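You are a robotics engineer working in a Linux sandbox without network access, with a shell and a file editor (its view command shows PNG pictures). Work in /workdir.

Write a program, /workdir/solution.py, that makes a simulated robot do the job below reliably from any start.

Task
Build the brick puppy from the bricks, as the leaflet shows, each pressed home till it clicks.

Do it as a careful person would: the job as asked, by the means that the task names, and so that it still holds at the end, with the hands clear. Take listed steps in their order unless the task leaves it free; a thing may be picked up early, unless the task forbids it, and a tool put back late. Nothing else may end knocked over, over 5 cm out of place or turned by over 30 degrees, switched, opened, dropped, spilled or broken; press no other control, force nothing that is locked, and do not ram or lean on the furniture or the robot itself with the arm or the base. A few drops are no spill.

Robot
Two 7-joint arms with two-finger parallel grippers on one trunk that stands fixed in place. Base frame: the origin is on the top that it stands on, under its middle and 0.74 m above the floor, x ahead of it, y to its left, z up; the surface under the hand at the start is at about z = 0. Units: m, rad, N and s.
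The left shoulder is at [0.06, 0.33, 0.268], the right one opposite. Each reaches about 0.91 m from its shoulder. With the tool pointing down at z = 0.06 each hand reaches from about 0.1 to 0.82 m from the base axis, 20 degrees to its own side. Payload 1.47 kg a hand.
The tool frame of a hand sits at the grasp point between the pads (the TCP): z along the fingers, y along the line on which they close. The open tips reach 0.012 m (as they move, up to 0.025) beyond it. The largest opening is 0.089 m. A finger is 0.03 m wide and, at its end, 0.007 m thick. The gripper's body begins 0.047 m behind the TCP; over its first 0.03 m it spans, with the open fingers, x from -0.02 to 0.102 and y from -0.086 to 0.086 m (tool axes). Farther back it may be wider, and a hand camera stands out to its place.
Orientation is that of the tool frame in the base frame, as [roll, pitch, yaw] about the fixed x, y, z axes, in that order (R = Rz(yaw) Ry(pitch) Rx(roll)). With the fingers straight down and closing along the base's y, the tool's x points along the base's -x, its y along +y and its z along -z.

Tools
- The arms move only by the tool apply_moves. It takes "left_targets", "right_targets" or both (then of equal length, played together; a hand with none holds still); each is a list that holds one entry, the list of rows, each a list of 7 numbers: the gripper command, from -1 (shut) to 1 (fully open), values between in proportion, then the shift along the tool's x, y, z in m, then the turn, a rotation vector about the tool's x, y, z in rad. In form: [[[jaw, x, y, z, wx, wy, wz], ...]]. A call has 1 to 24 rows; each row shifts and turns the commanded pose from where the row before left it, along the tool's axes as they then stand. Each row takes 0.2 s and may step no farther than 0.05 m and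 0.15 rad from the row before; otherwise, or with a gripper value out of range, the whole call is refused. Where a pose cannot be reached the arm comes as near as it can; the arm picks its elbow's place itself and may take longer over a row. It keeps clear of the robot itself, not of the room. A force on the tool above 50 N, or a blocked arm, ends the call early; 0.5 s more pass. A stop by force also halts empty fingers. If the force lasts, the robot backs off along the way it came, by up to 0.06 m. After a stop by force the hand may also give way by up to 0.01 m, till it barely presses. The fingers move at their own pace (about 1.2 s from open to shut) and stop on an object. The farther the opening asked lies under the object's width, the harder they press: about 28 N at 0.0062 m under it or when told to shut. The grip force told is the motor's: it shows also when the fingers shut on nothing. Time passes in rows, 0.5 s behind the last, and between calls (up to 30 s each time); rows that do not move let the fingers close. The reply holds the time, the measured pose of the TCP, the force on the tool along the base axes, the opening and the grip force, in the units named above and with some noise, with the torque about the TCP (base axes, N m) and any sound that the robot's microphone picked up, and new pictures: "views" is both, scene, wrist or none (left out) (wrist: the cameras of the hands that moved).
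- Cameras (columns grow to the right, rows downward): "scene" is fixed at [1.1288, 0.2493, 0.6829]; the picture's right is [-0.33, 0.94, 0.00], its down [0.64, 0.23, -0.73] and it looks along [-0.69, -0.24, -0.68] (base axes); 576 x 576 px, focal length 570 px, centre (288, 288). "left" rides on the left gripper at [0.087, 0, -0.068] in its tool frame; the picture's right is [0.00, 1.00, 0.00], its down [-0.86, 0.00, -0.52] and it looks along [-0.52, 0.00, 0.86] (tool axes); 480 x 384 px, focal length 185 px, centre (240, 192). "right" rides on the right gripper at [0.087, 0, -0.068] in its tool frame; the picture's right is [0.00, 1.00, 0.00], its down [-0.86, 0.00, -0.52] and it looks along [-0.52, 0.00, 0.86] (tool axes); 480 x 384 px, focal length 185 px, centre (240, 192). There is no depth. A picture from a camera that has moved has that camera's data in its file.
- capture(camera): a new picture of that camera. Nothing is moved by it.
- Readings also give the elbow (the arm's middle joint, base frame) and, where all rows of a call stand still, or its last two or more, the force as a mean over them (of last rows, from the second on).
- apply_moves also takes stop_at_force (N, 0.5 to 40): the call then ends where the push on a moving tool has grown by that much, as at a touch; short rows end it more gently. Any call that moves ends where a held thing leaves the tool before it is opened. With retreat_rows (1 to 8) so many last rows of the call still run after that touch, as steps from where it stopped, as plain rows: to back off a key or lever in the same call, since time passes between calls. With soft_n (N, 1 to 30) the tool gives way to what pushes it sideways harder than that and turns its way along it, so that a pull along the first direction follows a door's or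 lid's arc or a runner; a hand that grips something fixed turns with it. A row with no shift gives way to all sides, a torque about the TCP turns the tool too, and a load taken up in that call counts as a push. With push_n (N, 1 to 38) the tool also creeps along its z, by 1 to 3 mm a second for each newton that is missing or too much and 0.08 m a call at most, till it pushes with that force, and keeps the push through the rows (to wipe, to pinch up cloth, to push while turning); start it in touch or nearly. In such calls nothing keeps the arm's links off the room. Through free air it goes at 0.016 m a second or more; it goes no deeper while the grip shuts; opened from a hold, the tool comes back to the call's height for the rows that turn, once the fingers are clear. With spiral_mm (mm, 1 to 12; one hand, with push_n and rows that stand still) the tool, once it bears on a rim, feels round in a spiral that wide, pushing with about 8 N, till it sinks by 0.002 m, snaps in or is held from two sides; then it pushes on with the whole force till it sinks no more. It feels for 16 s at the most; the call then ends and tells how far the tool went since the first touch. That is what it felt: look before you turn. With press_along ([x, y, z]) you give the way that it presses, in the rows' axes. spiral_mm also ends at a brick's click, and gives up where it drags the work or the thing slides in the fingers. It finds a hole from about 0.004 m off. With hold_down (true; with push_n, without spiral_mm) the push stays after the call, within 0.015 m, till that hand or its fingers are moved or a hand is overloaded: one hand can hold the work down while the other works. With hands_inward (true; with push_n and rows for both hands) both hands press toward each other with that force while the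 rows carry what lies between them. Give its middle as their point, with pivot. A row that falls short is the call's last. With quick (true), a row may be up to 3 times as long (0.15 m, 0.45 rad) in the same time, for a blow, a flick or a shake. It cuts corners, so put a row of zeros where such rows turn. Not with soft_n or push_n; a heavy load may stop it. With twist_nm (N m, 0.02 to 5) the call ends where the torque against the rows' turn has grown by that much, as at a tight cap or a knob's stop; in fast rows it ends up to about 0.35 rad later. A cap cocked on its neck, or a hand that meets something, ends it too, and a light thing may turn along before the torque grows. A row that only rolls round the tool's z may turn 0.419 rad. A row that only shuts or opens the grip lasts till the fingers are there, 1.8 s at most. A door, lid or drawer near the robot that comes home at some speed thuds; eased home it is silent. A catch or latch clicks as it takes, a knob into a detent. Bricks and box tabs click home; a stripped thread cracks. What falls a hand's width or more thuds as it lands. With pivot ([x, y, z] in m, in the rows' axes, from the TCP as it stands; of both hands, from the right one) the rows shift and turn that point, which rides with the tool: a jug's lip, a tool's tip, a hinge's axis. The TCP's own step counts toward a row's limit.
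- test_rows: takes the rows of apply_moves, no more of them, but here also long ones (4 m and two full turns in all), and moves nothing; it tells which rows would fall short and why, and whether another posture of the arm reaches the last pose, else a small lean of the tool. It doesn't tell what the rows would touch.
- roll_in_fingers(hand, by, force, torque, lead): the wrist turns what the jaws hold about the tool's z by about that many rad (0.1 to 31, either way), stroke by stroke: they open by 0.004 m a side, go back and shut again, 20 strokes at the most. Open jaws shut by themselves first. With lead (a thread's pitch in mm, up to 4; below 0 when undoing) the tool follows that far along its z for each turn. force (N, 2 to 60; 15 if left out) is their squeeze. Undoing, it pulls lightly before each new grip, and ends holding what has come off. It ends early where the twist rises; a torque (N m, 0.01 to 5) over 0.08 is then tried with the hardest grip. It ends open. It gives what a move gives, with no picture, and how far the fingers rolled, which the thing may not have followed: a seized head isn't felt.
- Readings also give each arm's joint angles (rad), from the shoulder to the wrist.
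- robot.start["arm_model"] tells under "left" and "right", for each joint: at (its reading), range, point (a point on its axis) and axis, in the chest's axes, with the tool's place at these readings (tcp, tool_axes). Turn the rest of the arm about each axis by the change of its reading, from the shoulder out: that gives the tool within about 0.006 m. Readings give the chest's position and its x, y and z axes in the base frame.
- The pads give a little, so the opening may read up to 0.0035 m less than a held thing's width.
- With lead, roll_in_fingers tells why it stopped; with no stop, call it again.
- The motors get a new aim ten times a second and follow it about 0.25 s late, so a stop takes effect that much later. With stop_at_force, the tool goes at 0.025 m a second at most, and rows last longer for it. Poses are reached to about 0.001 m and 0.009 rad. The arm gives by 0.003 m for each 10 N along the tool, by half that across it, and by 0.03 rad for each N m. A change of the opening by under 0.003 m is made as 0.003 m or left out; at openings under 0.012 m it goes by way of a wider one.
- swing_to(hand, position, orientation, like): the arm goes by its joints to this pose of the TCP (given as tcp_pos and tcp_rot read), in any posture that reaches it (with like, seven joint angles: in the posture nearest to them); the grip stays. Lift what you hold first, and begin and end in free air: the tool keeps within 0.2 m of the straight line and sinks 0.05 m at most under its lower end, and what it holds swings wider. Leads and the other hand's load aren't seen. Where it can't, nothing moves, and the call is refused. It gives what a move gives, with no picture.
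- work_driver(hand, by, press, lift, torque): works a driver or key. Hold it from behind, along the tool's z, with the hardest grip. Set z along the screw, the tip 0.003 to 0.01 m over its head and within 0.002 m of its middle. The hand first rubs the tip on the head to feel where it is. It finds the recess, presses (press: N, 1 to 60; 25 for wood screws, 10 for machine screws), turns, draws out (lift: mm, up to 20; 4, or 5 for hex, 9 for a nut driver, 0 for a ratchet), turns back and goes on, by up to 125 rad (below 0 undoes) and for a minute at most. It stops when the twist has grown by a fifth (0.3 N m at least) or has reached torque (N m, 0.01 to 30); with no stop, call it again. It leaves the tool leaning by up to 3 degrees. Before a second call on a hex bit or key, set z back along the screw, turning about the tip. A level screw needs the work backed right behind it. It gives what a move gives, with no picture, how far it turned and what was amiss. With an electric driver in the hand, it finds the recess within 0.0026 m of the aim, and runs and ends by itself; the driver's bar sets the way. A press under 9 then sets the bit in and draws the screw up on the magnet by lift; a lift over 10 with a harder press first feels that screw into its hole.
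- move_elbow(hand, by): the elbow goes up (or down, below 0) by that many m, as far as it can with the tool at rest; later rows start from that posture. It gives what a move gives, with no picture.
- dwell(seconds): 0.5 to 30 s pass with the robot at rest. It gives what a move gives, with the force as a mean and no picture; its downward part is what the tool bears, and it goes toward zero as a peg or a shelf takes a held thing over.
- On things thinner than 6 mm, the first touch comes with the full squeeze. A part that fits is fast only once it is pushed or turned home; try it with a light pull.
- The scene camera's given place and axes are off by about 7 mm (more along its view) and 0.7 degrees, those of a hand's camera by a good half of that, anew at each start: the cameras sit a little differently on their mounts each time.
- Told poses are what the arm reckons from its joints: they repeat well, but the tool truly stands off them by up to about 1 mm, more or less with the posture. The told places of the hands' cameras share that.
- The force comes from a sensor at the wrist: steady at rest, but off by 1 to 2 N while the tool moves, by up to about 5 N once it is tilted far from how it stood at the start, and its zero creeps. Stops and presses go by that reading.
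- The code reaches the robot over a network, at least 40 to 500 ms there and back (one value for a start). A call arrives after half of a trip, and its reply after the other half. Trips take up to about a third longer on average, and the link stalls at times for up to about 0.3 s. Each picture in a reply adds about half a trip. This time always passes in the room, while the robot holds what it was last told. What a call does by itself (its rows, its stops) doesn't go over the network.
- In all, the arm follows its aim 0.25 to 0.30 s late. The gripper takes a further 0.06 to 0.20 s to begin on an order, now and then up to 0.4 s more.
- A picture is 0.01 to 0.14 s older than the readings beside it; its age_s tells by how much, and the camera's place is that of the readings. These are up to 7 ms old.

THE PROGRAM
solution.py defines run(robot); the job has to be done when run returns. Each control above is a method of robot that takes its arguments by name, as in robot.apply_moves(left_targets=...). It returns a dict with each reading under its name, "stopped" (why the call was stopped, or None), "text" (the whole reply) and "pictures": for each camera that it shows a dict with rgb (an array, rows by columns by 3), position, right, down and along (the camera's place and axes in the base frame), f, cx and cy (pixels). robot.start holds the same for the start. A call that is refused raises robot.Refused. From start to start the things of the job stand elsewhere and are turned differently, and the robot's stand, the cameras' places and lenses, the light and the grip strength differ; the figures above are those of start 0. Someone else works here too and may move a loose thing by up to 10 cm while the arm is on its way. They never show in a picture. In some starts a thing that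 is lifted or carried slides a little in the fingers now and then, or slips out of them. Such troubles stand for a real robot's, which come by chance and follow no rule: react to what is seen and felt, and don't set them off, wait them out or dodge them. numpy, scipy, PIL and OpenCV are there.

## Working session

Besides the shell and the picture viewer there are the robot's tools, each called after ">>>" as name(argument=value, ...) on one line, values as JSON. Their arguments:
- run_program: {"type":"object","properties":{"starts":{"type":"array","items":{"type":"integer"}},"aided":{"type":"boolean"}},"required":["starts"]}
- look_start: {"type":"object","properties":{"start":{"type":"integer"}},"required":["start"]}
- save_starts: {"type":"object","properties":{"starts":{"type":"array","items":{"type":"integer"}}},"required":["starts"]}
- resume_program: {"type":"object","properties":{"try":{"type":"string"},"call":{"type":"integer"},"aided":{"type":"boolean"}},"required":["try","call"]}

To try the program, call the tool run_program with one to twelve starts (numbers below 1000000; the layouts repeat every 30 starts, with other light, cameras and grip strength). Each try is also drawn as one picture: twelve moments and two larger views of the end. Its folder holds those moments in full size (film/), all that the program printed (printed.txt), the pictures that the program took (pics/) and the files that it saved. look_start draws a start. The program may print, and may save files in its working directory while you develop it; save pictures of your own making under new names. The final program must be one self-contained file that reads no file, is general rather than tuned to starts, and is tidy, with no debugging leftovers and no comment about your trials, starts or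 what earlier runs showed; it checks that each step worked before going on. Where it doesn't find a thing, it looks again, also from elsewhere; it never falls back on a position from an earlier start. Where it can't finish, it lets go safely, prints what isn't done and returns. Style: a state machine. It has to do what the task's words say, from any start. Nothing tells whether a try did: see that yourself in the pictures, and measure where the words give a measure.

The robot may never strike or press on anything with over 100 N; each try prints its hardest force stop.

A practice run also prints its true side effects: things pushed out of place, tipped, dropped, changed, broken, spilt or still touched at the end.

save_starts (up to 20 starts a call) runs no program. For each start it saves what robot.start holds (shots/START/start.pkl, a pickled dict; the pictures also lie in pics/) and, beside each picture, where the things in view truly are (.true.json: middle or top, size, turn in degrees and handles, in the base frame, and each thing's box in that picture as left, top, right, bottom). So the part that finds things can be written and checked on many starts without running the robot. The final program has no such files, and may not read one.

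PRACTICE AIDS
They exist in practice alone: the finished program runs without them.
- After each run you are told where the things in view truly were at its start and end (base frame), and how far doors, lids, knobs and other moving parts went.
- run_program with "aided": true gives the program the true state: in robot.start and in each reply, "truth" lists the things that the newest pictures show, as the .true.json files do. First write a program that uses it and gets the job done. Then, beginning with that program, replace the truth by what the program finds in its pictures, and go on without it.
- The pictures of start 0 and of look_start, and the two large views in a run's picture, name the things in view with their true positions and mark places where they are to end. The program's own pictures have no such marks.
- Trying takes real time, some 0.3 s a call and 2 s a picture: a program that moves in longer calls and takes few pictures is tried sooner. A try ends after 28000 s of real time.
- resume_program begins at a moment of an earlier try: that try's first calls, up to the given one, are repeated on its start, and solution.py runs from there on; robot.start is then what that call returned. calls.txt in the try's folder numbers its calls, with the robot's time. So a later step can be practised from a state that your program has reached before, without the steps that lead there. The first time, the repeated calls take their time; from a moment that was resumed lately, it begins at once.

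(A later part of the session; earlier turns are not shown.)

```bash
cd /workdir; ls; wc -l src/*.py; cat src/b_motion.py
```

```text
__pycache__
dev
pics
runs
shots
solution.py
src
start0
v
   216 src/a_model.py
   441 src/b_motion.py
   237 src/c_room.py
   422 src/d_fit.py
   303 src/e_world.py
   341 src/f_plan.py
   452 src/g_job.py
  2412 total


# ----------------------------------------------------------------------------------------------
# The arms: kinematics, shape and moves
# ----------------------------------------------------------------------------------------------

SHOULDER = np.array([0.06, -0.33, 0.268])
UPPER_ARM = np.array([0.0525, 0, 0.293])
FOREARM = np.array([-0.0775, 0, 0.3425])
WRIST = np.array([-0.076, 0, 0.247])
FLANGE_TO_TOOL = np.diag([-1.0, -1.0, 1.0])
POINTING_DOWN = np.diag([-1.0, 1.0, -1.0])
WIDEST = 0.0888
FINGER_HALF_WIDTH = 0.015
GIVE_ALONG, GIVE_ACROSS, GIVE_ROUND = 0.0003, 0.0002, 0.03     # of the tool, for each N or N m
JOINT_WEIGHTS = np.array([1, 1.5, 0.7, 1.2, 0.4, 0.4, 0.15])
TUCKED = np.array([(0, -0.8, 0, 1.8, 0, 2.14, 0), (0, -1.0, 0, 2.2, 0, 1.94, 0)])
WRIST_SWIVELS = np.array([0, .06, -.06, .15, -.15, .3, -.3, .5, -.5, .8, -.8, 1.2, -1.2])

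# Balls (x, y, z, radius) that cover links 1 to 6 of the right arm, each in its link's frame.
LINK_BALLS = [np.array(balls) for balls in (
    [(0, -.005, 0, .052), (0, .04, 0, .05), (0, .08, 0, .054)],
    [(0, .08, .06, .05), (0, .075, .115, .052), (0, 0, .105, .052), (0, 0, .18, .048)],
    [(.015, 0, .24, .05), (.0525, .025, .293, .05), (.0525, -.03, .293, .05), (.0525, -.08, .293, .052)],
    [(-.035, -.08, .045, .048), (-.07, -.07, .09, .05), (-.0775, -.005, .1, .05), (-.0775, 0, .15, .045),
     (-.0775, 0, .2, .045)],
    [(0, -.04, -.115, .04), (0, -.06, -.075, .036), (0, -.06, -.035, .036), (0, -.05, 0, .042)],
    [(0, .015, 0, .047), (-.04, .01, 0, .048), (-.076, 0, -.005, .047), (-.076, 0, .055, .043)])]
INNER_BALLS = sum(map(len, LINK_BALLS[:2]))
ARM_BALLS = sum(map(len, LINK_BALLS[:4]))
HAND_BALLS = np.array([
    (0, .024, -.073, .03), (0, -.024, -.073, .03), (0, .015, -.11, .037), (0, -.015, -.11, .037),
    (0, 0, -.15, .044), (-.04, 0, -.103, .028), (.092, 0, -.083, .021), (.06, 0, -.105, .013)])


def tip_reach(opening):
    """How far the finger tips stand beyond the TCP."""
    return np.interp(opening, [0, .016, .032, .045, .06, .075, WIDEST],
                     [.0246, .0252, .0247, .0234, .0211, .0172, .0121])


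def tool_balls(opening):
    """Balls that cover the gripper, in the tool frame."""
    tip, inner = tip_reach(opening), opening / 2
    finger = [(x, inner + y, tip - back, r) for x in (-.01, 0, .01)
              for y, back, r in ((.0035, .005, .005), (.006, .018, .007), (.007, .034, .008))]
    finger += [(0, inner + .014, tip - .053, .018), (0, .75 * inner + .04, 1.5 * tip - .088, .013)]
    finger = np.array(finger)
    return np.vstack([HAND_BALLS, finger, finger * [1, -1, 1, 1]])


def tool_rotation(heading, lean=0.0):
    """Fingers down, the camera facing the heading; a positive lean lifts the camera's side."""
    return rot(2, heading) @ POINTING_DOWN @ rot(1, lean)


def turned(rotations, vectors):
    return np.einsum('...ij,...j->...i', rotations, vectors)


class Chain:
    """The kinematics of one arm. The left arm is the mirror image of the right."""

    def __init__(self, hand, limits):
        self.mirror = np.array([1.0, -1.0 if hand == 'left' else 1.0, 1.0])
        self.shoulder = SHOULDER * self.mirror
        self.limits = np.array(limits)

    def _links(self, q):
        axes, links = np.eye(3), []
        origin = np.broadcast_to(SHOULDER, q.shape[:-1] + (3,))
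        for joint in range(6):
            if joint in (3, 4):
                origin = origin + axes @ (UPPER_ARM if joint == 3 else FOREARM)
            axes = axes @ rot(1 if joint % 2 else 2, q[..., joint])
            links.append((axes, origin))
        return links, (axes @ rot(2, q[..., 6]) @ FLANGE_TO_TOOL, origin + axes @ WRIST)

    def tool(self, q):
        axes, origin = self._links(np.asarray(q))[1]
        return pose(origin * self.mirror, axes * np.outer(self.mirror, self.mirror))

    def balls(self, q, carried):
        """Middles (postures, balls, 3) and radii of the arm's balls and those on its tool."""
        links, tool = self._links(q)
        groups = LINK_BALLS + [carried * [*self.mirror, 1]]
        middles = [origin[:, None] + balls[:, :3] @ axes.transpose(0, 2, 1)
                   for (axes, origin), balls in zip(links + [tool], groups)]
        return np.concatenate(middles, axis=1) * self.mirror, np.vstack(groups)[:, 3]

    def postures(self, frames):
        """Joint angles (poses, choices, 7) that reach the poses, and how awkward each is."""
        frames = np.asarray(frames)
        flange = frames[:, :3, :3] * np.outer(self.mirror, self.mirror) @ FLANGE_TO_TOOL
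        reach = frames[:, :3, 3] * self.mirror - SHOULDER
        to_flange = reach - WRIST[2] * flange[:, :, 2]
        level, in_plane = (np.arctan2(np.sum(across * flange[:, :, 0], 1), np.sum(across * flange[:, :, 1], 1))
                           for across in (np.cross(Z, to_flange), np.cross(to_flange, flange[:, :, 2])))
        q7 = np.column_stack([level[:, None] + WRIST_SWIVELS, in_plane[:, None] + WRIST_SWIVELS[:3]])
        wrist_side, shoulder_side = np.repeat([[1, 1, -1, -1], [1, -1, 1, -1]], q7.shape[1], axis=1)
        q7 = np.tile(q7, 4)
        axes6 = flange[:, None] @ rot(2, -q7)
        to_wrist = reach[:, None] - axes6 @ WRIST
        upper, fore = norm(UPPER_ARM), norm(FOREARM)
        bend = (norm(to_wrist) ** 2 - upper ** 2 - fore ** 2) / (2 * upper * fore)
        straight = np.arctan2(UPPER_ARM[0], UPPER_ARM[2]) - np.arctan2(FOREARM[0], FOREARM[2])
        q4 = straight + np.arccos(bend.clip(-1, 1))
        in4 = rot(1, -q4) @ UPPER_ARM + FOREARM
        in6 = turned(axes6.swapaxes(-1, -2), to_wrist)
        fold = in4[..., 2] / np.hypot(in6[..., 0], in6[..., 2])
        q6 = wrist_side * np.arccos(fold.clip(-1, 1)) - np.arctan2(in6[..., 0], in6[..., 2])
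        in5 = turned(rot(1, q6), in6)
        q5 = np.arctan2(0, in4[..., 0]) - np.arctan2(in5[..., 1], in5[..., 0])
        axes3 = axes6 @ rot(1, -q6) @ rot(2, -q5) @ rot(1, -q4)
        q1 = np.arctan2(shoulder_side * axes3[..., 1, 2], shoulder_side * axes3[..., 0, 2])
        q2 = shoulder_side * np.arccos(axes3[..., 2, 2].clip(-1, 1))
        q3 = np.arctan2(shoulder_side * axes3[..., 2, 1], -shoulder_side * axes3[..., 2, 0])
        q = np.stack([q1, q2, q3, q4, wrap(q5), wrap(q6), wrap(q7)], axis=-1)
        room = np.minimum(q - self.limits[:, 0], self.limits[:, 1] - q)
        cost = (0.6 * abs(q3) + 0.3 * abs(q[..., 4]) + 3 * (0.25 - room).clip(0).sum(-1)
                + 2 * (straight + 0.6 - q4).clip(0) + 25 * (-1.2 - q2).clip(0))
        usable = (bend < 0.994) & (abs(fold) < 1 + 1e-9) & (room.min(-1) > 0.04) & (abs(q3) < 1.5)
        return q, np.where(usable, cost, np.inf)


class Arm:
    """One arm: its latest readings and its moves."""

    def __init__(self, robot, hand):
        self.robot, self.hand = robot, hand
        self.chain = Chain(hand, robot.start['arm_model'][hand]['range'])
        self.jaw, self.clicks = 1.0, 0
        self._read(robot.start)

    def _read(self, reply):
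        def reading(name):
            return np.array(reply[f'{self.hand}_{name}'], float)
        self.tool = pose(reading('tcp_pos'), Rotation.from_euler('xyz', reading('tcp_rot')).as_matrix())
        self.joints, self.force, self.torque = map(reading, ('joint angles', 'ft_force', 'ft_torque'))
        self.opening = float(reading('grip_width'))
        self.stopped = reply['stopped']
        self.clicks += sum(line.count('click') - line.count('pop')
                           for line in reply['text'].splitlines() if 'heard' in line)

    def _play(self, steps, views='none', **options):
        rows = [[self.jaw, *map(float, step)] for step in steps]
        reply = self.robot.apply_moves(**{f'{self.hand}_targets': [rows]}, views=views, **options)
        self._read(reply)
        return reply

    def _at(self, goal):
        return not self.stopped and norm(self.tool[:3, 3] - goal[:3, 3]) < 0.008

    def picture(self):
        """Comes to rest and takes a picture with the hand's camera."""
        pictures = self._play(np.zeros((1, 6)), 'wrist').get('pictures') or {}
        return pictures.get(self.hand) or self.robot.capture(camera=self.hand)['pictures'][self.hand]

    def slide(self, goal, stride=0.02, touch=None):
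        """Goes straight to the pose; with touch, stops at that force. Tells if it got there."""
        shift, turn = goal[:3, 3] - self.tool[:3, 3], turn_between(self.tool, goal)
        if norm(turn) < 0.009:
            turn = np.zeros(3)
        count = int(np.clip(np.ceil(max(norm(shift) / stride, norm(turn) / 0.1)), 1, 24))
        turns = Rotation.from_rotvec(np.outer(np.arange(count) / count, turn)).as_matrix()
        self._play([np.r_[axes.T @ shift, turn] / count for axes in self.tool[:3, :3] @ turns],
                   **({'stop_at_force': touch} if touch else {}))
        return self._at(goal)

    def shift(self, by, stride=0.02):
        return self.slide(shifted(self.tool, by), stride)

    def rise(self, by):
        """Goes up; where the fingers part from something, the move stops and is taken up again."""
        goal = shifted(self.tool, by * Z)
        return self.slide(goal) or self.slide(goal)

    def wait(self):
        self._play(np.zeros((5, 6)))

    def settle(self, goal, within):
        """Goes to the pose and trims till the readings agree with it."""
        for attempt in range(8):
            shift, turn = goal[:3, 3] - self.tool[:3, 3], turn_between(self.tool, goal)
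            if np.all(abs(shift) < within) and norm(turn) < 0.014:
                break
            gain = 0.7 if attempt else 1.0
            self.slide(shifted(self.tool @ twist(np.r_[0, 0, 0, gain * turn]), gain * shift), 0.01)

    def feel_down(self, depth):
        """Sinks slowly by up to this depth. Tells if it touched something."""
        self.slide(shifted(self.tool, -depth * Z), 0.001, touch=3)
        return bool(self.stopped)

    def swing(self, joints, leg=1.1):
        """Goes to the posture by the joints, in legs that the robot accepts. Tells if it got there."""
        legs = int(norm((joints - self.joints) * JOINT_WEIGHTS) / leg) + 1
        for posture in np.linspace(self.joints, joints, legs + 1)[1:]:
            goal = self.chain.tool(posture)
            try:
                self._read(self.robot.swing_to(
                    hand=self.hand, position=goal[:3, 3].tolist(), like=posture.tolist(),
                    orientation=Rotation.from_matrix(goal[:3, :3]).as_euler('xyz').tolist()))
            except self.robot.Refused:
                if leg < 0.3 or not self.swing(posture, 0.2):
                    return False
            if not self._at(goal):
                return False
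        return True

    def raise_elbow(self):
        try:
            self._read(self.robot.move_elbow(hand=self.hand, by=0.05))
        except self.robot.Refused:
            pass

    def set_jaws(self, opening):
        jaw = float(np.clip(2 * opening / WIDEST - 1, -1, 1))
        if abs(jaw - self.jaw) > 0.02:
            self.jaw = jaw
            self._play(np.zeros((2, 6)))

    def nudge(self, step, stride):
        """Adds a small shift and turn, in the tool's axes, to the arm's aim."""
        count = int(np.clip(np.ceil(norm(step[:3]) / stride), 1, 24))
        self._play([step / count] * count)

    def press(self, force, done, slant=np.zeros(3)):
        """Presses down till done() or this force, and eases off. Gives the least height reached.

        The arm gives outward and tips under a load. Its aim makes up for both, lest the plate be
        dragged or a joint be prised open. The slant is the sideways push for each newton of load.
        """
        start, rest, rest_torque, aim = self.tool, self.force, self.torque, np.zeros(6)
        to_tool, lowest = start[:3, :3].T, start[2, 3]
        outward = (start[:3, 3] - self.chain.shoulder) * [1, 1, 0]

        def offset():
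            return np.r_[to_tool @ (self.tool - start)[:3, 3], turn_between(start, self.tool)]

        for _ in range(14):
            load = self.force - rest
            if done() or load[2] > force:
                break
            down = np.clip(0.0005 * (force - load[2]), 0.001, 0.003)
            sideways = load * [1, 1, 0] + slant * (load[2] + down / GIVE_ALONG)
            shift = GIVE_ACROSS * sideways - down * (Z + 0.3 * outward / norm(outward))
            step = np.r_[to_tool @ shift, GIVE_ROUND * to_tool @ (self.torque - rest_torque) - offset()[3:]]
            self.nudge(step, 0.0012)
            aim = offset() if self.stopped else aim + step
            lowest = min(lowest, self.tool[2, 3])
        self.nudge(offset() - aim + np.r_[0.004 * to_tool @ slant, 0, 0, 0], 0.002)
        return lowest

    def balls(self, postures=None):
        """Balls (x, y, z, radius) that cover the arm as it stands, or in these postures."""
        postures = self.joints[None] if postures is None else postures
        middles, radii = self.chain.balls(postures, tool_balls(self.opening))
        return np.column_stack([middles.reshape(-1, 3), np.tile(radii, len(postures))])


# ----------------------------------------------------------------------------------------------
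# Planning round the things in the room
# ----------------------------------------------------------------------------------------------

# The robot's fixed parts: boxes (pose, half sizes) and rods (end, end, radius).
POLE_BRACKET = (pose((-0.018, 0, 0.075)), np.array([0.083, 0.028, 0.015]))
POLE_RODS = [((0, 0, -0.02), (0, 0, 0.02), 0.05), ((0, 0, 0.08), (-0.2, 0, 0.85), 0.025)]
COLUMN_RODS = [(foot + start, foot + end, radius) for foot in SHOULDER * [(1, 1, 0), (1, -1, 0)]
               for start, end, radius in (((0, 0, 0), SHOULDER[2] * Z, 0.05), ((0, 0, -0.01), (0, 0, 0), 0.064),
                                          ((-0.04, 0, 0.04), (-0.085, 0, 0.04), 0.025))]
FIXED_RODS = POLE_RODS + COLUMN_RODS
SILL_HEIGHT, SILL_DEPTH, SILL_RADIUS = 0.335, 0.028, 0.07       # what juts out from a wall
TRAVEL_GAP = 0.02
RANDOM = np.random.default_rng(0)
# The robot refuses to come nearer than this to its columns, its other arm and that arm's shoulder.
COLUMN_GAP, ARM_GAP, SHOULDER_GAP = 0.018, 0.09, 0.14
WRIST_GAP = 0.027           # between a wrist and its own shoulder


def box_gap(points, frame, half):
    beyond = abs((points - frame[:3, 3]) @ frame[:3, :3]) - half
    return norm(beyond.clip(0)) + beyond.max(-1).clip(max=0)


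def rod_gap(points, start, end, radius):
    along = np.subtract(end, start)
    share = ((points - start) @ along / (along @ along)).clip(0, 1)
    return norm(points - start - share[..., None] * along) - radius


def ball_gap(points, balls):
    return (cdist(points.reshape(-1, 3), balls[:, :3]) - balls[:, 3]).min(-1).reshape(points.shape[:-1])


def leaflet_gap(points, frame):
    x, y, z = np.moveaxis(apply(inverse(frame), points), -1, 0)
    back, up = LEAFLET_TOP / norm(LEAFLET_TOP)
    across = np.max([z * back - y * up, z - LEAFLET_TOP[1], y - LEAFLET_DEPTH], axis=0)
    beyond = np.stack([abs(x) - LEAFLET_HALF_WIDTH, across], axis=-1)
    return norm(beyond.clip(0)) + beyond.max(-1).clip(max=0)


def part_balls(part, grip):
    """Balls that cover a held part, in the tool frame."""
    xs = np.linspace(-1, 1, round(part.half[0] / 0.008)) * (part.half[0] - 0.008)
    middles = [(x, y, part.height / 2) for x in xs for y in (-0.008, 0.008)]
    return np.column_stack([apply(grip, middles), np.full(len(middles), 0.012)])


@dataclass(eq=False)
class Reach:
    """A tool pose for an arm, with the pose that it is approached from and the posture there."""
    arm: Arm
    goal: np.ndarray
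    hover: np.ndarray
    joints: np.ndarray
    cost: float


class Space:
    """The room as one arm meets it.

    tool: the balls on its tool; boxes: things that its hand keeps off; floor: the height that its
    fingers and their load keep over; others: balls that stand for the other arm.
    """

    def __init__(self, arm, room, tool, boxes=(), floor=-np.inf, others=None):
        self.arm, self.chain, self.room, self.tool = arm, arm.chain, room, tool
        self.boxes, self.floor, self.others = [*boxes, *room.clutter, POLE_BRACKET], floor, others
        self.far_shoulder = arm.chain.shoulder * [1, -1, 1]

    def gaps(self, q):
        """The least gap to anything, for each posture. The shoulder needs less room: its gaps count twice."""
        middles, radii = self.chain.balls(q, self.tool)
        gap = middles[..., 2] - np.where(radii > 0.0125, max(self.floor, 0), self.floor)
        for normal, offset in self.room.walls:
            to_wall = offset - middles[..., :2] @ normal
            to_sill = np.hypot(to_wall + SILL_RADIUS - SILL_DEPTH, middles[..., 2] - SILL_HEIGHT) - SILL_RADIUS
            gap = np.min([gap, to_wall, to_sill], axis=0)
        if self.room.leaflet is not None:
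            gap = np.minimum(gap, leaflet_gap(middles, self.room.leaflet) - 0.006)
        for rod in POLE_RODS:
            gap = np.minimum(gap, rod_gap(middles, *rod))
        gap = np.minimum(gap, norm(middles - self.far_shoulder) - SHOULDER_GAP)
        if self.others is not None:
            gap = np.minimum(gap, ball_gap(middles, self.others) - ARM_GAP)
        outer = middles[:, ARM_BALLS:]
        near = [rod_gap(outer, *rod) - COLUMN_GAP for rod in COLUMN_RODS]
        near += [box_gap(outer, *box) for box in self.boxes]
        kept = WRIST_GAP * (np.arange(ARM_BALLS, len(radii)) < len(radii) - len(self.tool))
        near += [norm(outer - middles[:, i, None]) - radii[i] - kept for i in range(INNER_BALLS)]
        gap[:, ARM_BALLS:] = np.minimum(gap[:, ARM_BALLS:], np.min(near, axis=0))
        return ((gap - radii) * np.where(np.arange(len(radii)) < INNER_BALLS, 2, 1)).min(-1)

    def reaches(self, goals, height, least=0.003):
        """For each goal the best way to reach it from so high over it, or None."""
        hovers = [shifted(goal, height * Z) for goal in goals]
        (at_goal, goal_cost), (at_hover, hover_cost) = map(self.chain.postures, (goals, hovers))
        change = abs(at_goal[:, :, None] - at_hover[:, None]).max(-1)
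        pairing = np.where(change < 0.7, hover_cost[:, None] + 2 * change, np.inf)
        at_hover = np.take_along_axis(at_hover, pairing.argmin(-1)[..., None], axis=1)
        cost = (goal_cost + pairing.min(-1)) / 2
        found = [None] * len(goals)
        ranked = np.argsort(cost, axis=1)
        for choices in (ranked[:, :1], ranked[:, 1:7]):
            pairs = [(i, j) for i, row in enumerate(choices) for j in row if np.isfinite(cost[i, j])
                     and (found[i] is None or found[i].cost > cost[i, j] + 0.3)]
            if not pairs:
                continue
            low, high = at_goal[tuple(zip(*pairs))], at_hover[tuple(zip(*pairs))]
            gaps = self.gaps(np.vstack([low, (2 * low + high) / 3, (low + 2 * high) / 3, high]))
            for (i, j), gap in zip(pairs, gaps.reshape(4, -1).T):
                total = cost[i, j] + 80 * max(0.0, least + 0.012 - gap.min())
                if gap.min() > least and gap[3] > 0.008 and (found[i] is None or total < found[i].cost):
                    found[i] = Reach(self.arm, goals[i], hovers[i], at_hover[i, j], total)
        return found

    def _waypoints(self, start, goal, count):
        """Postures to pass through: the ends lifted or tucked, and some times count random ones."""
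        points = [posture + np.r_[a[0], np.zeros(5), b[6]]
                  for posture in TUCKED for a in (start, goal) for b in (start, goal)]
        for end in (start, goal):
            tool = self.chain.tool(end)
            inward = (self.chain.shoulder - tool[:3, 3]) * [1, 1, 0]
            shifts = np.vstack([np.outer((0.04, 0.09, 0.16, 0.26), Z),
                                RANDOM.uniform((-0.08, -0.08, 0), (0.08, 0.08, 0.3), (count, 3))
                                + RANDOM.uniform(-0.1, 0.4, (count, 1)) * inward])
            q, cost = self.chain.postures([shifted(tool, shift) for shift in shifts])
            cost = 0.3 * cost + abs(q - end).sum(-1)
            points += [choices[c.argmin()] for choices, c in zip(q, cost) if np.isfinite(c.min())]
        mixed = np.array(points)[RANDOM.integers(len(points), size=count)]
        for joint in (0, 6):
            share = RANDOM.uniform(-0.4, 1.4, count).clip(0, 1)
            mixed[:, joint] = start[joint] + share * (goal[joint] - start[joint])
        noise = RANDOM.normal(size=(count, 7)) * [0.3, 0.25, 0.2, 0.3, 0, 0.1, 0.4]
        noise[:, 5] -= noise[:, 1] + noise[:, 3]
        limits = self.chain.limits
        return np.vstack(points + [mixed, (mixed + noise).clip(limits[:, 0] + 0.1, limits[:, 1] - 0.1)])

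    def route(self, start, goal):
        """Postures that lead from start to goal in straight moves of the joints, or None."""
        ends = self.gaps(np.array([start, goal]))

        def margin(q):
            away = norm((q[:, None] - [start, goal]) * JOINT_WEIGHTS)
            eased = ends - 0.003 + 0.02 * (away - 0.1).clip(0)
            return np.minimum(eased.min(-1), max(min(TRAVEL_GAP, ends.max()), 0.008))

        def passable(a, b):
            q = np.linspace(a, b, int(norm((b - a) * JOINT_WEIGHTS) / 0.025) + 3)
            return all(np.all(self.gaps(part) >= margin(part)) for part in (q[2::5], q))

        if passable(start, goal):
            return [goal]
        nodes, known = np.array([start, goal]), {(0, 1): False}
        for count in (0, 4, 8, 12):
            more = self._waypoints(start, goal, count)
            more = more[(self.gaps(more) > margin(more)) & (cdist(more, nodes).min(1) > 0.01)]
            nodes = np.vstack([nodes, more])
            lengths = cdist(nodes * JOINT_WEIGHTS, nodes * JOINT_WEIGHTS) + 0.15
            for i, j in known:
                if not known[i, j]:
                    lengths[i, j] = lengths[j, i] = np.inf
            while True:
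                before = dijkstra(lengths, indices=0, return_predecessors=True)[1]
                path = [1]
                while path[0] > 0:
                    path.insert(0, before[path[0]])
                if path[0] < 0:
                    break
                legs = list(zip(path, path[1:]))
                for i, j in [legs[0], legs[-1]] + legs[1:-1]:
                    if (i, j) not in known:
                        known[i, j] = passable(nodes[i], nodes[j])
                    if not known[i, j]:
                        lengths[i, j] = lengths[j, i] = np.inf
                        break
                else:
                    return list(nodes[path[1:]])
        return None
```

```bash
cd /workdir; cat src/f_plan.py
```

```text
# ----------------------------------------------------------------------------------------------
# Choosing grips and ways
# ----------------------------------------------------------------------------------------------

LOOK_HEIGHT = 0.07          # over a grasp
CARRY_HEIGHT = 0.045        # over a place
LOOSE_HEIGHT = 0.026        # that loose parts may have
JAW_MARGIN = 0.014
SHUT_TIPS = 0.004           # the opening for pressing with the finger tips
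ASTRIDE = 0.075             # the opening that spans the puppy's head
LEANS = np.array([0, .25, -.25, .5, -.45, -.6, .7, .85, 1.0, 1.12])
ALL_LEANS = np.arange(-300, 301) / 100
SKEWS = (0, .15, -.15, .3, -.3, .45, -.45)
HEADINGS = np.arange(8) * np.pi / 4
# For looking at a place, the best first: how much higher and how far back the tool stands, and its lean.
VIEWPOINTS = ((0, -0.04, 0), (0, 0.02, 0), (0.06, -0.03, 0), (0.06, 0.06, 0), (0, -0.09, 0.6), (0, -0.13, 1.0),
              (0.12, 0.14, 0), (0.2, 0.26, 0))


def tip_height(part):
    """How far over the part's underside the finger tips stand: over the studs round it, if they can."""
    return {COLLAR: 0.0015, TILE: 0.0025}.get(part, 0.008)


def tip_depth(opening, lean):
    """How far under the TCP the lowest corner of the fingers is."""
    return tip_reach(opening) * np.cos(lean) + FINGER_HALF_WIDTH * abs(np.sin(lean))


def grasp(part, frame, heading, lean=0.0, roll=0.0, higher=0.0):
    """The tool pose that takes a part where it lies, and the part's width between the pads."""
    axes = rot(2, heading) @ rot(0, roll)
    rotation, up = axes @ tool_rotation(0, lean), axes[:, 2]
    corners = apply(frame, part.corners)
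    width = np.ptp(corners @ rotation[:, 1])
    pad = np.array([-FINGER_HALF_WIDTH * np.clip(lean / 0.7, -1, 1), 0, tip_reach(width)])
    position = apply(frame, part.middle) - rotation @ pad
    height = (corners @ up).min() + tip_height(part) + higher + tip_depth(width, lean)
    return pose(position + (height - position @ up) * up, rotation), width


def building_grips(step):
    """The poses of the part in the tool frame with which it can be pressed on."""
    headings = (0, np.pi) if step.part.top == 'slope' else (0,)
    return [inverse(shifted(grasp(step.part, np.eye(4), heading)[0], step.grip_shift * X))
            for heading in headings]


def toppling(part, grip):
    """For each of ALL_LEANS of the tool, the part's rotation once it is let go on the table and at rest.

    Gives with them how far it topples to get there.
    """
    rotations = tool_rotation(0, ALL_LEANS) @ grip[:3, :3]
    rising = np.gradient(((part.middle - part.hull) @ rotations[:, 2].T).max(0)) > 0
    hollows = np.flatnonzero(~rising[:-1] & rising[1:])
    rests = hollows[(np.searchsorted(hollows, np.arange(len(rising))) - rising).clip(0, len(hollows) - 1)]
    return rotations[rests], abs(ALL_LEANS[rests] - ALL_LEANS)


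def righting(part, grip):
    """The lean of the tool that leaves the part nearest to standing, the tilt that is left, and the toppling."""
    rotations, topples = toppling(part, grip)
    tilts = maximum_filter1d(np.arccos(rotations[:, 2, 2].clip(-1, 1)), 31)
    best = np.where((ALL_LEANS >= LEANS.min()) & (ALL_LEANS <= LEANS.max()), tilts + topples, np.inf).argmin()
    return ALL_LEANS[best], tilts[best], topples[best]


def cheapest(choices):
    return min(filter(None, choices), key=lambda choice: choice.cost, default=None)


@dataclass(eq=False)
class Plan:
    """How a piece is taken. With a stopover it is only set down there, to be gripped anew."""
    piece: Piece
    pick: Reach
    grip: np.ndarray        # the piece's pose in the tool frame
    width: float
    cost: float
    lean: float = 0.0
    stopover: Reach = None


class Planner:
    """Finds grips, places and ways for the arms in the world as it is known."""

    def __init__(self, arms, world):
        self.arms, self.world = arms, world
        self.shunned = []

    def shun(self, reach, times=2):
        """Notes a failure at this pose. After two, the pose is passed over."""
        self.shunned += [(reach.arm, reach.goal)] * times

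    def other(self, arm):
        return self.arms[arm is self.arms[0]]

    def _reaches(self, space, goals, height):
        """Like Space.reaches; far postures cost more, and poses that have failed are passed over."""
        found = space.reaches(goals, height)
        for i, reach in enumerate(found):
            if reach:
                failures = sum(arm is space.arm and apart(tool, reach.goal) < 0.02 and
                               norm(turn_between(tool, reach.goal)) < 0.2 for arm, tool in self.shunned)
                reach.cost += 0.3 * norm((reach.joints - space.arm.joints) * JOINT_WEIGHTS) + 2 * failures
                found[i] = reach if failures < 2 else None
        return found

    def _among_pieces(self, arm, width, piece, squeeze):
        """The space for taking this piece; its loose neighbours may be nudged by squeeze."""
        stray = piece is self.world.stray
        boxes = [other.part.box(other.pose) for other in self.world.pieces
                 if other is not piece and apart(other.pose, piece.pose) < 0.25]
        boxes = [(frame, half - squeeze) for frame, half in boxes]
        boxes += [(frame, half - stray * squeeze / 2) for frame, half in self.world.obstacle_boxes(but=piece)]
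        return Space(arm, self.world.room, tool_balls(min(width + JAW_MARGIN, WIDEST)), boxes,
                     -0.003 if stray else -np.inf)

    def put(self, arm, step, grip, plate_shift=(0, 0, 0)):
        """The best way to bring the part, so gripped, to its place in the puppy."""
        plate = shifted(self.world.plate, plate_shift)
        turns = (0,) if step.part.top == 'slope' else (0, np.pi)
        goals = [plate @ step.place @ flat(0, 0, turn) @ inverse(grip) for turn in turns]
        found = self._reaches(Space(arm, self.world.room, tool_balls(2 * PITCH + JAW_MARGIN)),
                              goals, CARRY_HEIGHT)
        for reach in filter(None, found):
            reach.cost += 8 * apart(reach.goal @ CAMERA_MOUNT, plate)
        return cheapest(found)

    def buildable(self, plate_shift=(0, 0, 0)):
        """Whether the places still to fill are all in reach."""
        return all(any(self.put(arm, step, grip, plate_shift)
                       for arm in self.arms for grip in building_grips(step))
                   for step in LEAFLET_STEPS[len(self.world.built):])

    def plate_drag(self):
        """A pose with the shut fingers just over the plate, and a shift that brings it into reach."""
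        world = self.world

        def crowding(shift):
            frame, half = BASE.box(shifted(world.plate, shift))
            return sum(max(0.0, 0.06 - box_gap(piece.pose[:3, 3], frame, half)) for piece in world.pieces)

        shifts = [rot(2, heading) @ X * length for heading in HEADINGS for length in (0.045, 0.07, 0.1, 0.14)]
        spots = [(x, y, BASE.full_height + tip_reach(0) + 0.008) for x in (-0.08, 0, 0.08) for y in (-0.04, 0, 0.04)]
        goals = [pose(spot, tool_rotation(heading)) for spot in apply(world.plate, spots) for heading in HEADINGS]
        for shift in sorted(shifts, key=lambda shift: norm(shift) + 3 * crowding(shift)):
            corners = apply(shifted(world.plate, shift), BASE.corners)
            if not (world.room.on_table(corners, 0.02).all() and leaflet_gap(corners, world.room.leaflet).min() > 0.03
                    and self.buildable(0.6 * shift) and self.buildable(shift)):
                continue
            touches = []
            for arm in self.arms:
                starts = self._reaches(Space(arm, world.room, tool_balls(0), world.obstacle_boxes()),
                                       goals, world.structure_height() + 0.02)
                ends = Space(arm, world.room, tool_balls(0)).reaches([shifted(g, shift) for g in goals], 0.0)
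                touches += [start for start, end in zip(starts, ends)
                            if start and end and abs(start.joints - end.joints).max() < 1]
            if touches:
                return min(touches, key=lambda touch: touch.cost + 30 * apart(touch.goal, world.plate)), shift
        return None, None

    def _touch(self, column, top, heading, opening):
        """The best pose that has the finger tips just over this height at a column of the plate, or None."""
        world = self.world
        spot = apply(world.plate, ((column - 6) * PITCH, 0, top + tip_reach(opening) + 0.009))
        goals = [pose(spot, tool_rotation(yaw_of(world.plate) + heading + turn)) for turn in (0, np.pi)]
        height = world.structure_height() + 0.025 - top
        return cheapest(reach for arm in self.arms if arm.hand in world.trims
                        for reach in self._reaches(Space(arm, world.room, tool_balls(opening)), goals, height))

    def firming_touches(self):
        """Ways to press on what is built: each a pose or None, the jaws' opening and the force.

        The shut tips press over the legs and on the snout. Only one finger of the open jaws gets at the bridge.
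        """
        built = self.world.built
        for column in (7, BRIDGE.column, 3, 8.2):
            tops = [step.top for step in built if step.covers(column, 1)]
            if column == BRIDGE.column and BRIDGE in built:
                yield self._touch(column - 0.2 + ASTRIDE / 2 / PITCH, BRIDGE.top, QUARTER, ASTRIDE), ASTRIDE, 9
            elif column != BRIDGE.column and tops:
                yield self._touch(column, max(tops), 0, SHUT_TIPS), SHUT_TIPS, 20

    def direct(self, piece, step, squeeze=0.0):
        """The best plan that takes the piece straight to its place."""
        if piece is self.world.stray:
            return None
        plans = []
        for arm in self.arms:
            space = self._among_pieces(arm, 2 * PITCH, piece, squeeze)
            for grip in building_grips(step):
                goals = [frame @ inverse(grip) for frame in piece.part.alike(piece.pose)]
                pick = cheapest(self._reaches(space, goals, LOOK_HEIGHT))
                put = pick and self.put(arm, step, grip)
                if put:
                    plans.append(Plan(piece, pick, grip, 2 * PITCH, pick.cost + put.cost))
        return cheapest(plans)

    def _leaning_picks(self, piece, squeeze, skews=SKEWS):
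        """Ways to take a piece with a leaning hand, each with the best lean to set it down and the tilt left."""
        axes = [sign * axis for axis in piece.pose[:3, :3].T if abs(axis[2]) < 0.6 for sign in (1, -1)]
        heights = piece.part.height * np.array((0, 0.2, 0.4) if piece is self.world.stray else (0,))
        for arm, closing, skew, higher in product(self.arms, axes, skews, heights):
            heading, roll = np.arctan2(closing[1], closing[0]) - QUARTER + skew, np.arcsin(closing[2])
            goals, widths = zip(*(grasp(piece.part, piece.pose, heading, lean, roll, higher) for lean in LEANS))
            if widths[0] > WIDEST - JAW_MARGIN:
                continue
            space = self._among_pieces(arm, widths[0], piece, squeeze)
            for lean, pick in zip(LEANS, self._reaches(space, goals, LOOK_HEIGHT)):
                if pick:
                    grip = inverse(pick.goal) @ piece.pose
                    end, tilt, topple = righting(piece.part, grip)
                    cost = (pick.cost + 6 * abs(skew) + abs(lean) + abs(end) + 6 * tilt + 4 * topple
                            + 15 * widths[0] + 4 * higher / piece.part.height)
                    yield Plan(piece, pick, grip, widths[0], cost, lean), end, tilt

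    def _free_spots(self, piece):
        """Clear places on the table in easy reach, the best first."""
        world, spots = self.world, GROUND[::6, ::6].reshape(-1, 3)
        spots = spots[world.room.on_table(spots, 0.08)]
        gaps = [norm(spots - other.pose[:3, 3]) - norm(other.part.half) for other in world.pieces
                if other is not piece]
        gaps += [box_gap(spots, *box) for box in world.obstacle_boxes() + world.room.clutter]
        gaps += [leaflet_gap(spots, world.room.leaflet) - 0.04, norm(spots) - 0.15]
        ranges = np.array([norm(spots - arm.chain.shoulder * [1, 1, 0]) for arm in self.arms])
        gap = np.min(gaps + [ranges.min(0) - 0.2], axis=0)
        cost = (0.5 * norm(spots - piece.pose[:3, 3]) + norm(spots - world.plate[:3, 3])
                + 15 * (0.075 - gap).clip(0) + 5 * (ranges.min(0) - 0.58).clip(0))
        chosen = []
        for i in np.argsort(cost):
            if gap[i] > 0.045 and all(norm(spots[i] - spot) > 0.07 for spot in chosen):
                chosen.append(spots[i])
        return chosen[:20]

    def _handy(self, piece, step):
        """Whether a piece that lies so can be taken to its place, or else be turned nearer to standing."""
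        tilt = tilt_of(piece.pose)
        if tilt < 0.7:
            return self.direct(Piece(piece.part, flat(*piece.pose[:2, 3], yaw_of(piece.pose))), step) is not None
        return any(left < tilt - 0.5 for _, _, left in self._leaning_picks(piece, 0.0, SKEWS[:1]))

    def stopover(self, plan, lean, step):
        """The best way to set the piece down with this lean, where it can be taken anew."""
        arm, part = plan.pick.arm, plan.piece.part
        space = self._among_pieces(arm, plan.width, plan.piece, 0.0)
        resting = toppling(part, plan.grip)[0][abs(ALL_LEANS - lean).argmin()]
        resting = pose(-(part.hull @ resting[2]).min() * Z - resting @ part.middle * [1, 1, 0], resting)
        held = pose(rotation=tool_rotation(0, lean)) @ plan.grip
        low = min(apply(held, part.hull)[:, 2].min(), -tip_depth(plan.width, lean) - 0.001)
        release = pose(np.r_[-apply(held, part.middle)[:2], -low], tool_rotation(0, lean))
        for spot in self._free_spots(plan.piece):
            space.boxes = space.boxes + [other.part.box(other.pose) for other in self.world.pieces if
                                         other is not plan.piece and norm(other.pose[:3, 3] - spot) < 0.2]
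            found = self._reaches(space, [flat(*spot[:2], heading) @ release for heading in HEADINGS], CARRY_HEIGHT)
            for reach in sorted(filter(None, found), key=lambda reach: reach.cost
                                + 0.3 * norm((reach.joints - plan.pick.joints) * JOINT_WEIGHTS)):
                if self._handy(Piece(part, reach.goal @ inverse(release) @ resting), step):
                    return reach
        return None

    def relay(self, piece, step, squeeze=0.0):
        """The best plan that brings the piece to a better place, or sets it on its feet."""
        for plan, lean, _ in sorted(self._leaning_picks(piece, squeeze), key=lambda way: way[0].cost)[:8]:
            plan.stopover = self.stopover(plan, lean, step)
            if plan.stopover:
                return plan
        return None

    def fetch(self, step):
        """The best plan for any loose piece of the step's kind; a stray comes first."""
        for pieces, squeeze, way in product(([self.world.stray], self.world.pieces), (0.0, 0.006),
                                            (self.direct, self.relay)):
            plan = cheapest([way(piece, step, squeeze) for piece in pieces if piece and piece.part is step.part])
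            if plan:
                return plan
        return None

    def open_space(self, arm, load=None, others=None):
        """The space for travelling, with a load (part, grip) or without."""
        tool = np.vstack([tool_balls(arm.opening)] + ([part_balls(*load)] if load else []))
        floor = max(LOOSE_HEIGHT, self.world.structure_height() * self.world.plate_lost)
        return Space(arm, self.world.room, tool, self.world.obstacle_boxes(), floor, others)

    def _in_sight(self, tool, point):
        """Whether the robot's columns leave the hand's camera a clear line to the point."""
        line = np.linspace((tool @ CAMERA_MOUNT)[:3, 3], point * [1, 1, 0], 20)
        gaps = np.min([rod_gap(line, *rod) for rod in FIXED_RODS], axis=0)
        return gaps.min() > min(0.02, gaps[-1] - 0.005)

    def viewpoint(self, point, height, arms=None, headings=HEADINGS):
        """The best pose from which a hand's camera looks down at the point."""
        for up, back, lean in VIEWPOINTS:
            goals = [pose(point * [1, 1, 0] + (height + up) * Z - back * rot(2, heading) @ X,
                          tool_rotation(heading, lean)) for heading in headings]
            best = cheapest(reach for arm in arms or self.arms
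                            for reach in self._reaches(self.open_space(arm), goals, 0.0)
                            if reach and self._in_sight(reach.goal, point))
            if best:
                return best
        return None

    def parkings(self, arm, swept):
        """Folded postures of this arm that are clear of the swept balls, the best first."""
        goals = [pose(arm.chain.shoulder + rot(2, bearing) @ (radius, 0, up), tool_rotation(bearing + turn))
                 for bearing in np.arange(-1.8, 1.0, 0.2) * arm.chain.mirror[1]
                 for radius, up in ((0.2, 0.08), (0.26, 0.08), (0.36, 0.08), (0.3, 0.18), (0.42, 0.16))
                 for turn in (np.pi, QUARTER, -QUARTER)]
        found = list(filter(None, self._reaches(self.open_space(arm), goals, 0.0)))
        for reach in found:
            balls = arm.balls(reach.joints[None])[INNER_BALLS:]
            reach.cost += 40 * max(0.0, 0.2 - (ball_gap(balls[:, :3], swept) - balls[:, 3]).min())
        return [reach.joints for reach in sorted(found, key=lambda reach: reach.cost)[:6]]

    def _make_way(self, arm, swept, gap):
        """Parks the arm if it is nearer than this to the swept balls."""
        balls = arm.balls()[INNER_BALLS:]
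        if (ball_gap(balls[:, :3], swept) - balls[:, 3]).min() < gap:
            for parking in self.parkings(arm, swept):
                way = self.open_space(arm, others=self.other(arm).balls()).route(arm.joints, parking)
                if way and all(arm.swing(posture) for posture in way):
                    break

    def travel(self, arm, joints, load=None):
        """Moves the arm to the posture; the other arm makes way first. Tells if it got there."""
        other = self.other(arm)
        for gap in (ARM_GAP + 0.04, 0.25):
            route = self.open_space(arm, load).route(arm.joints, joints)
            if route is None:
                return False
            ends = [arm.joints] + route
            self._make_way(other, arm.balls(np.vstack([np.linspace(a, b, 8) for a, b in zip(ends, route)])), gap)
            route = self.open_space(arm, load, other.balls()).route(arm.joints, joints)
            if route and all(arm.swing(posture) for posture in route):
                return True
            if arm.stopped:
                break
        return False
```

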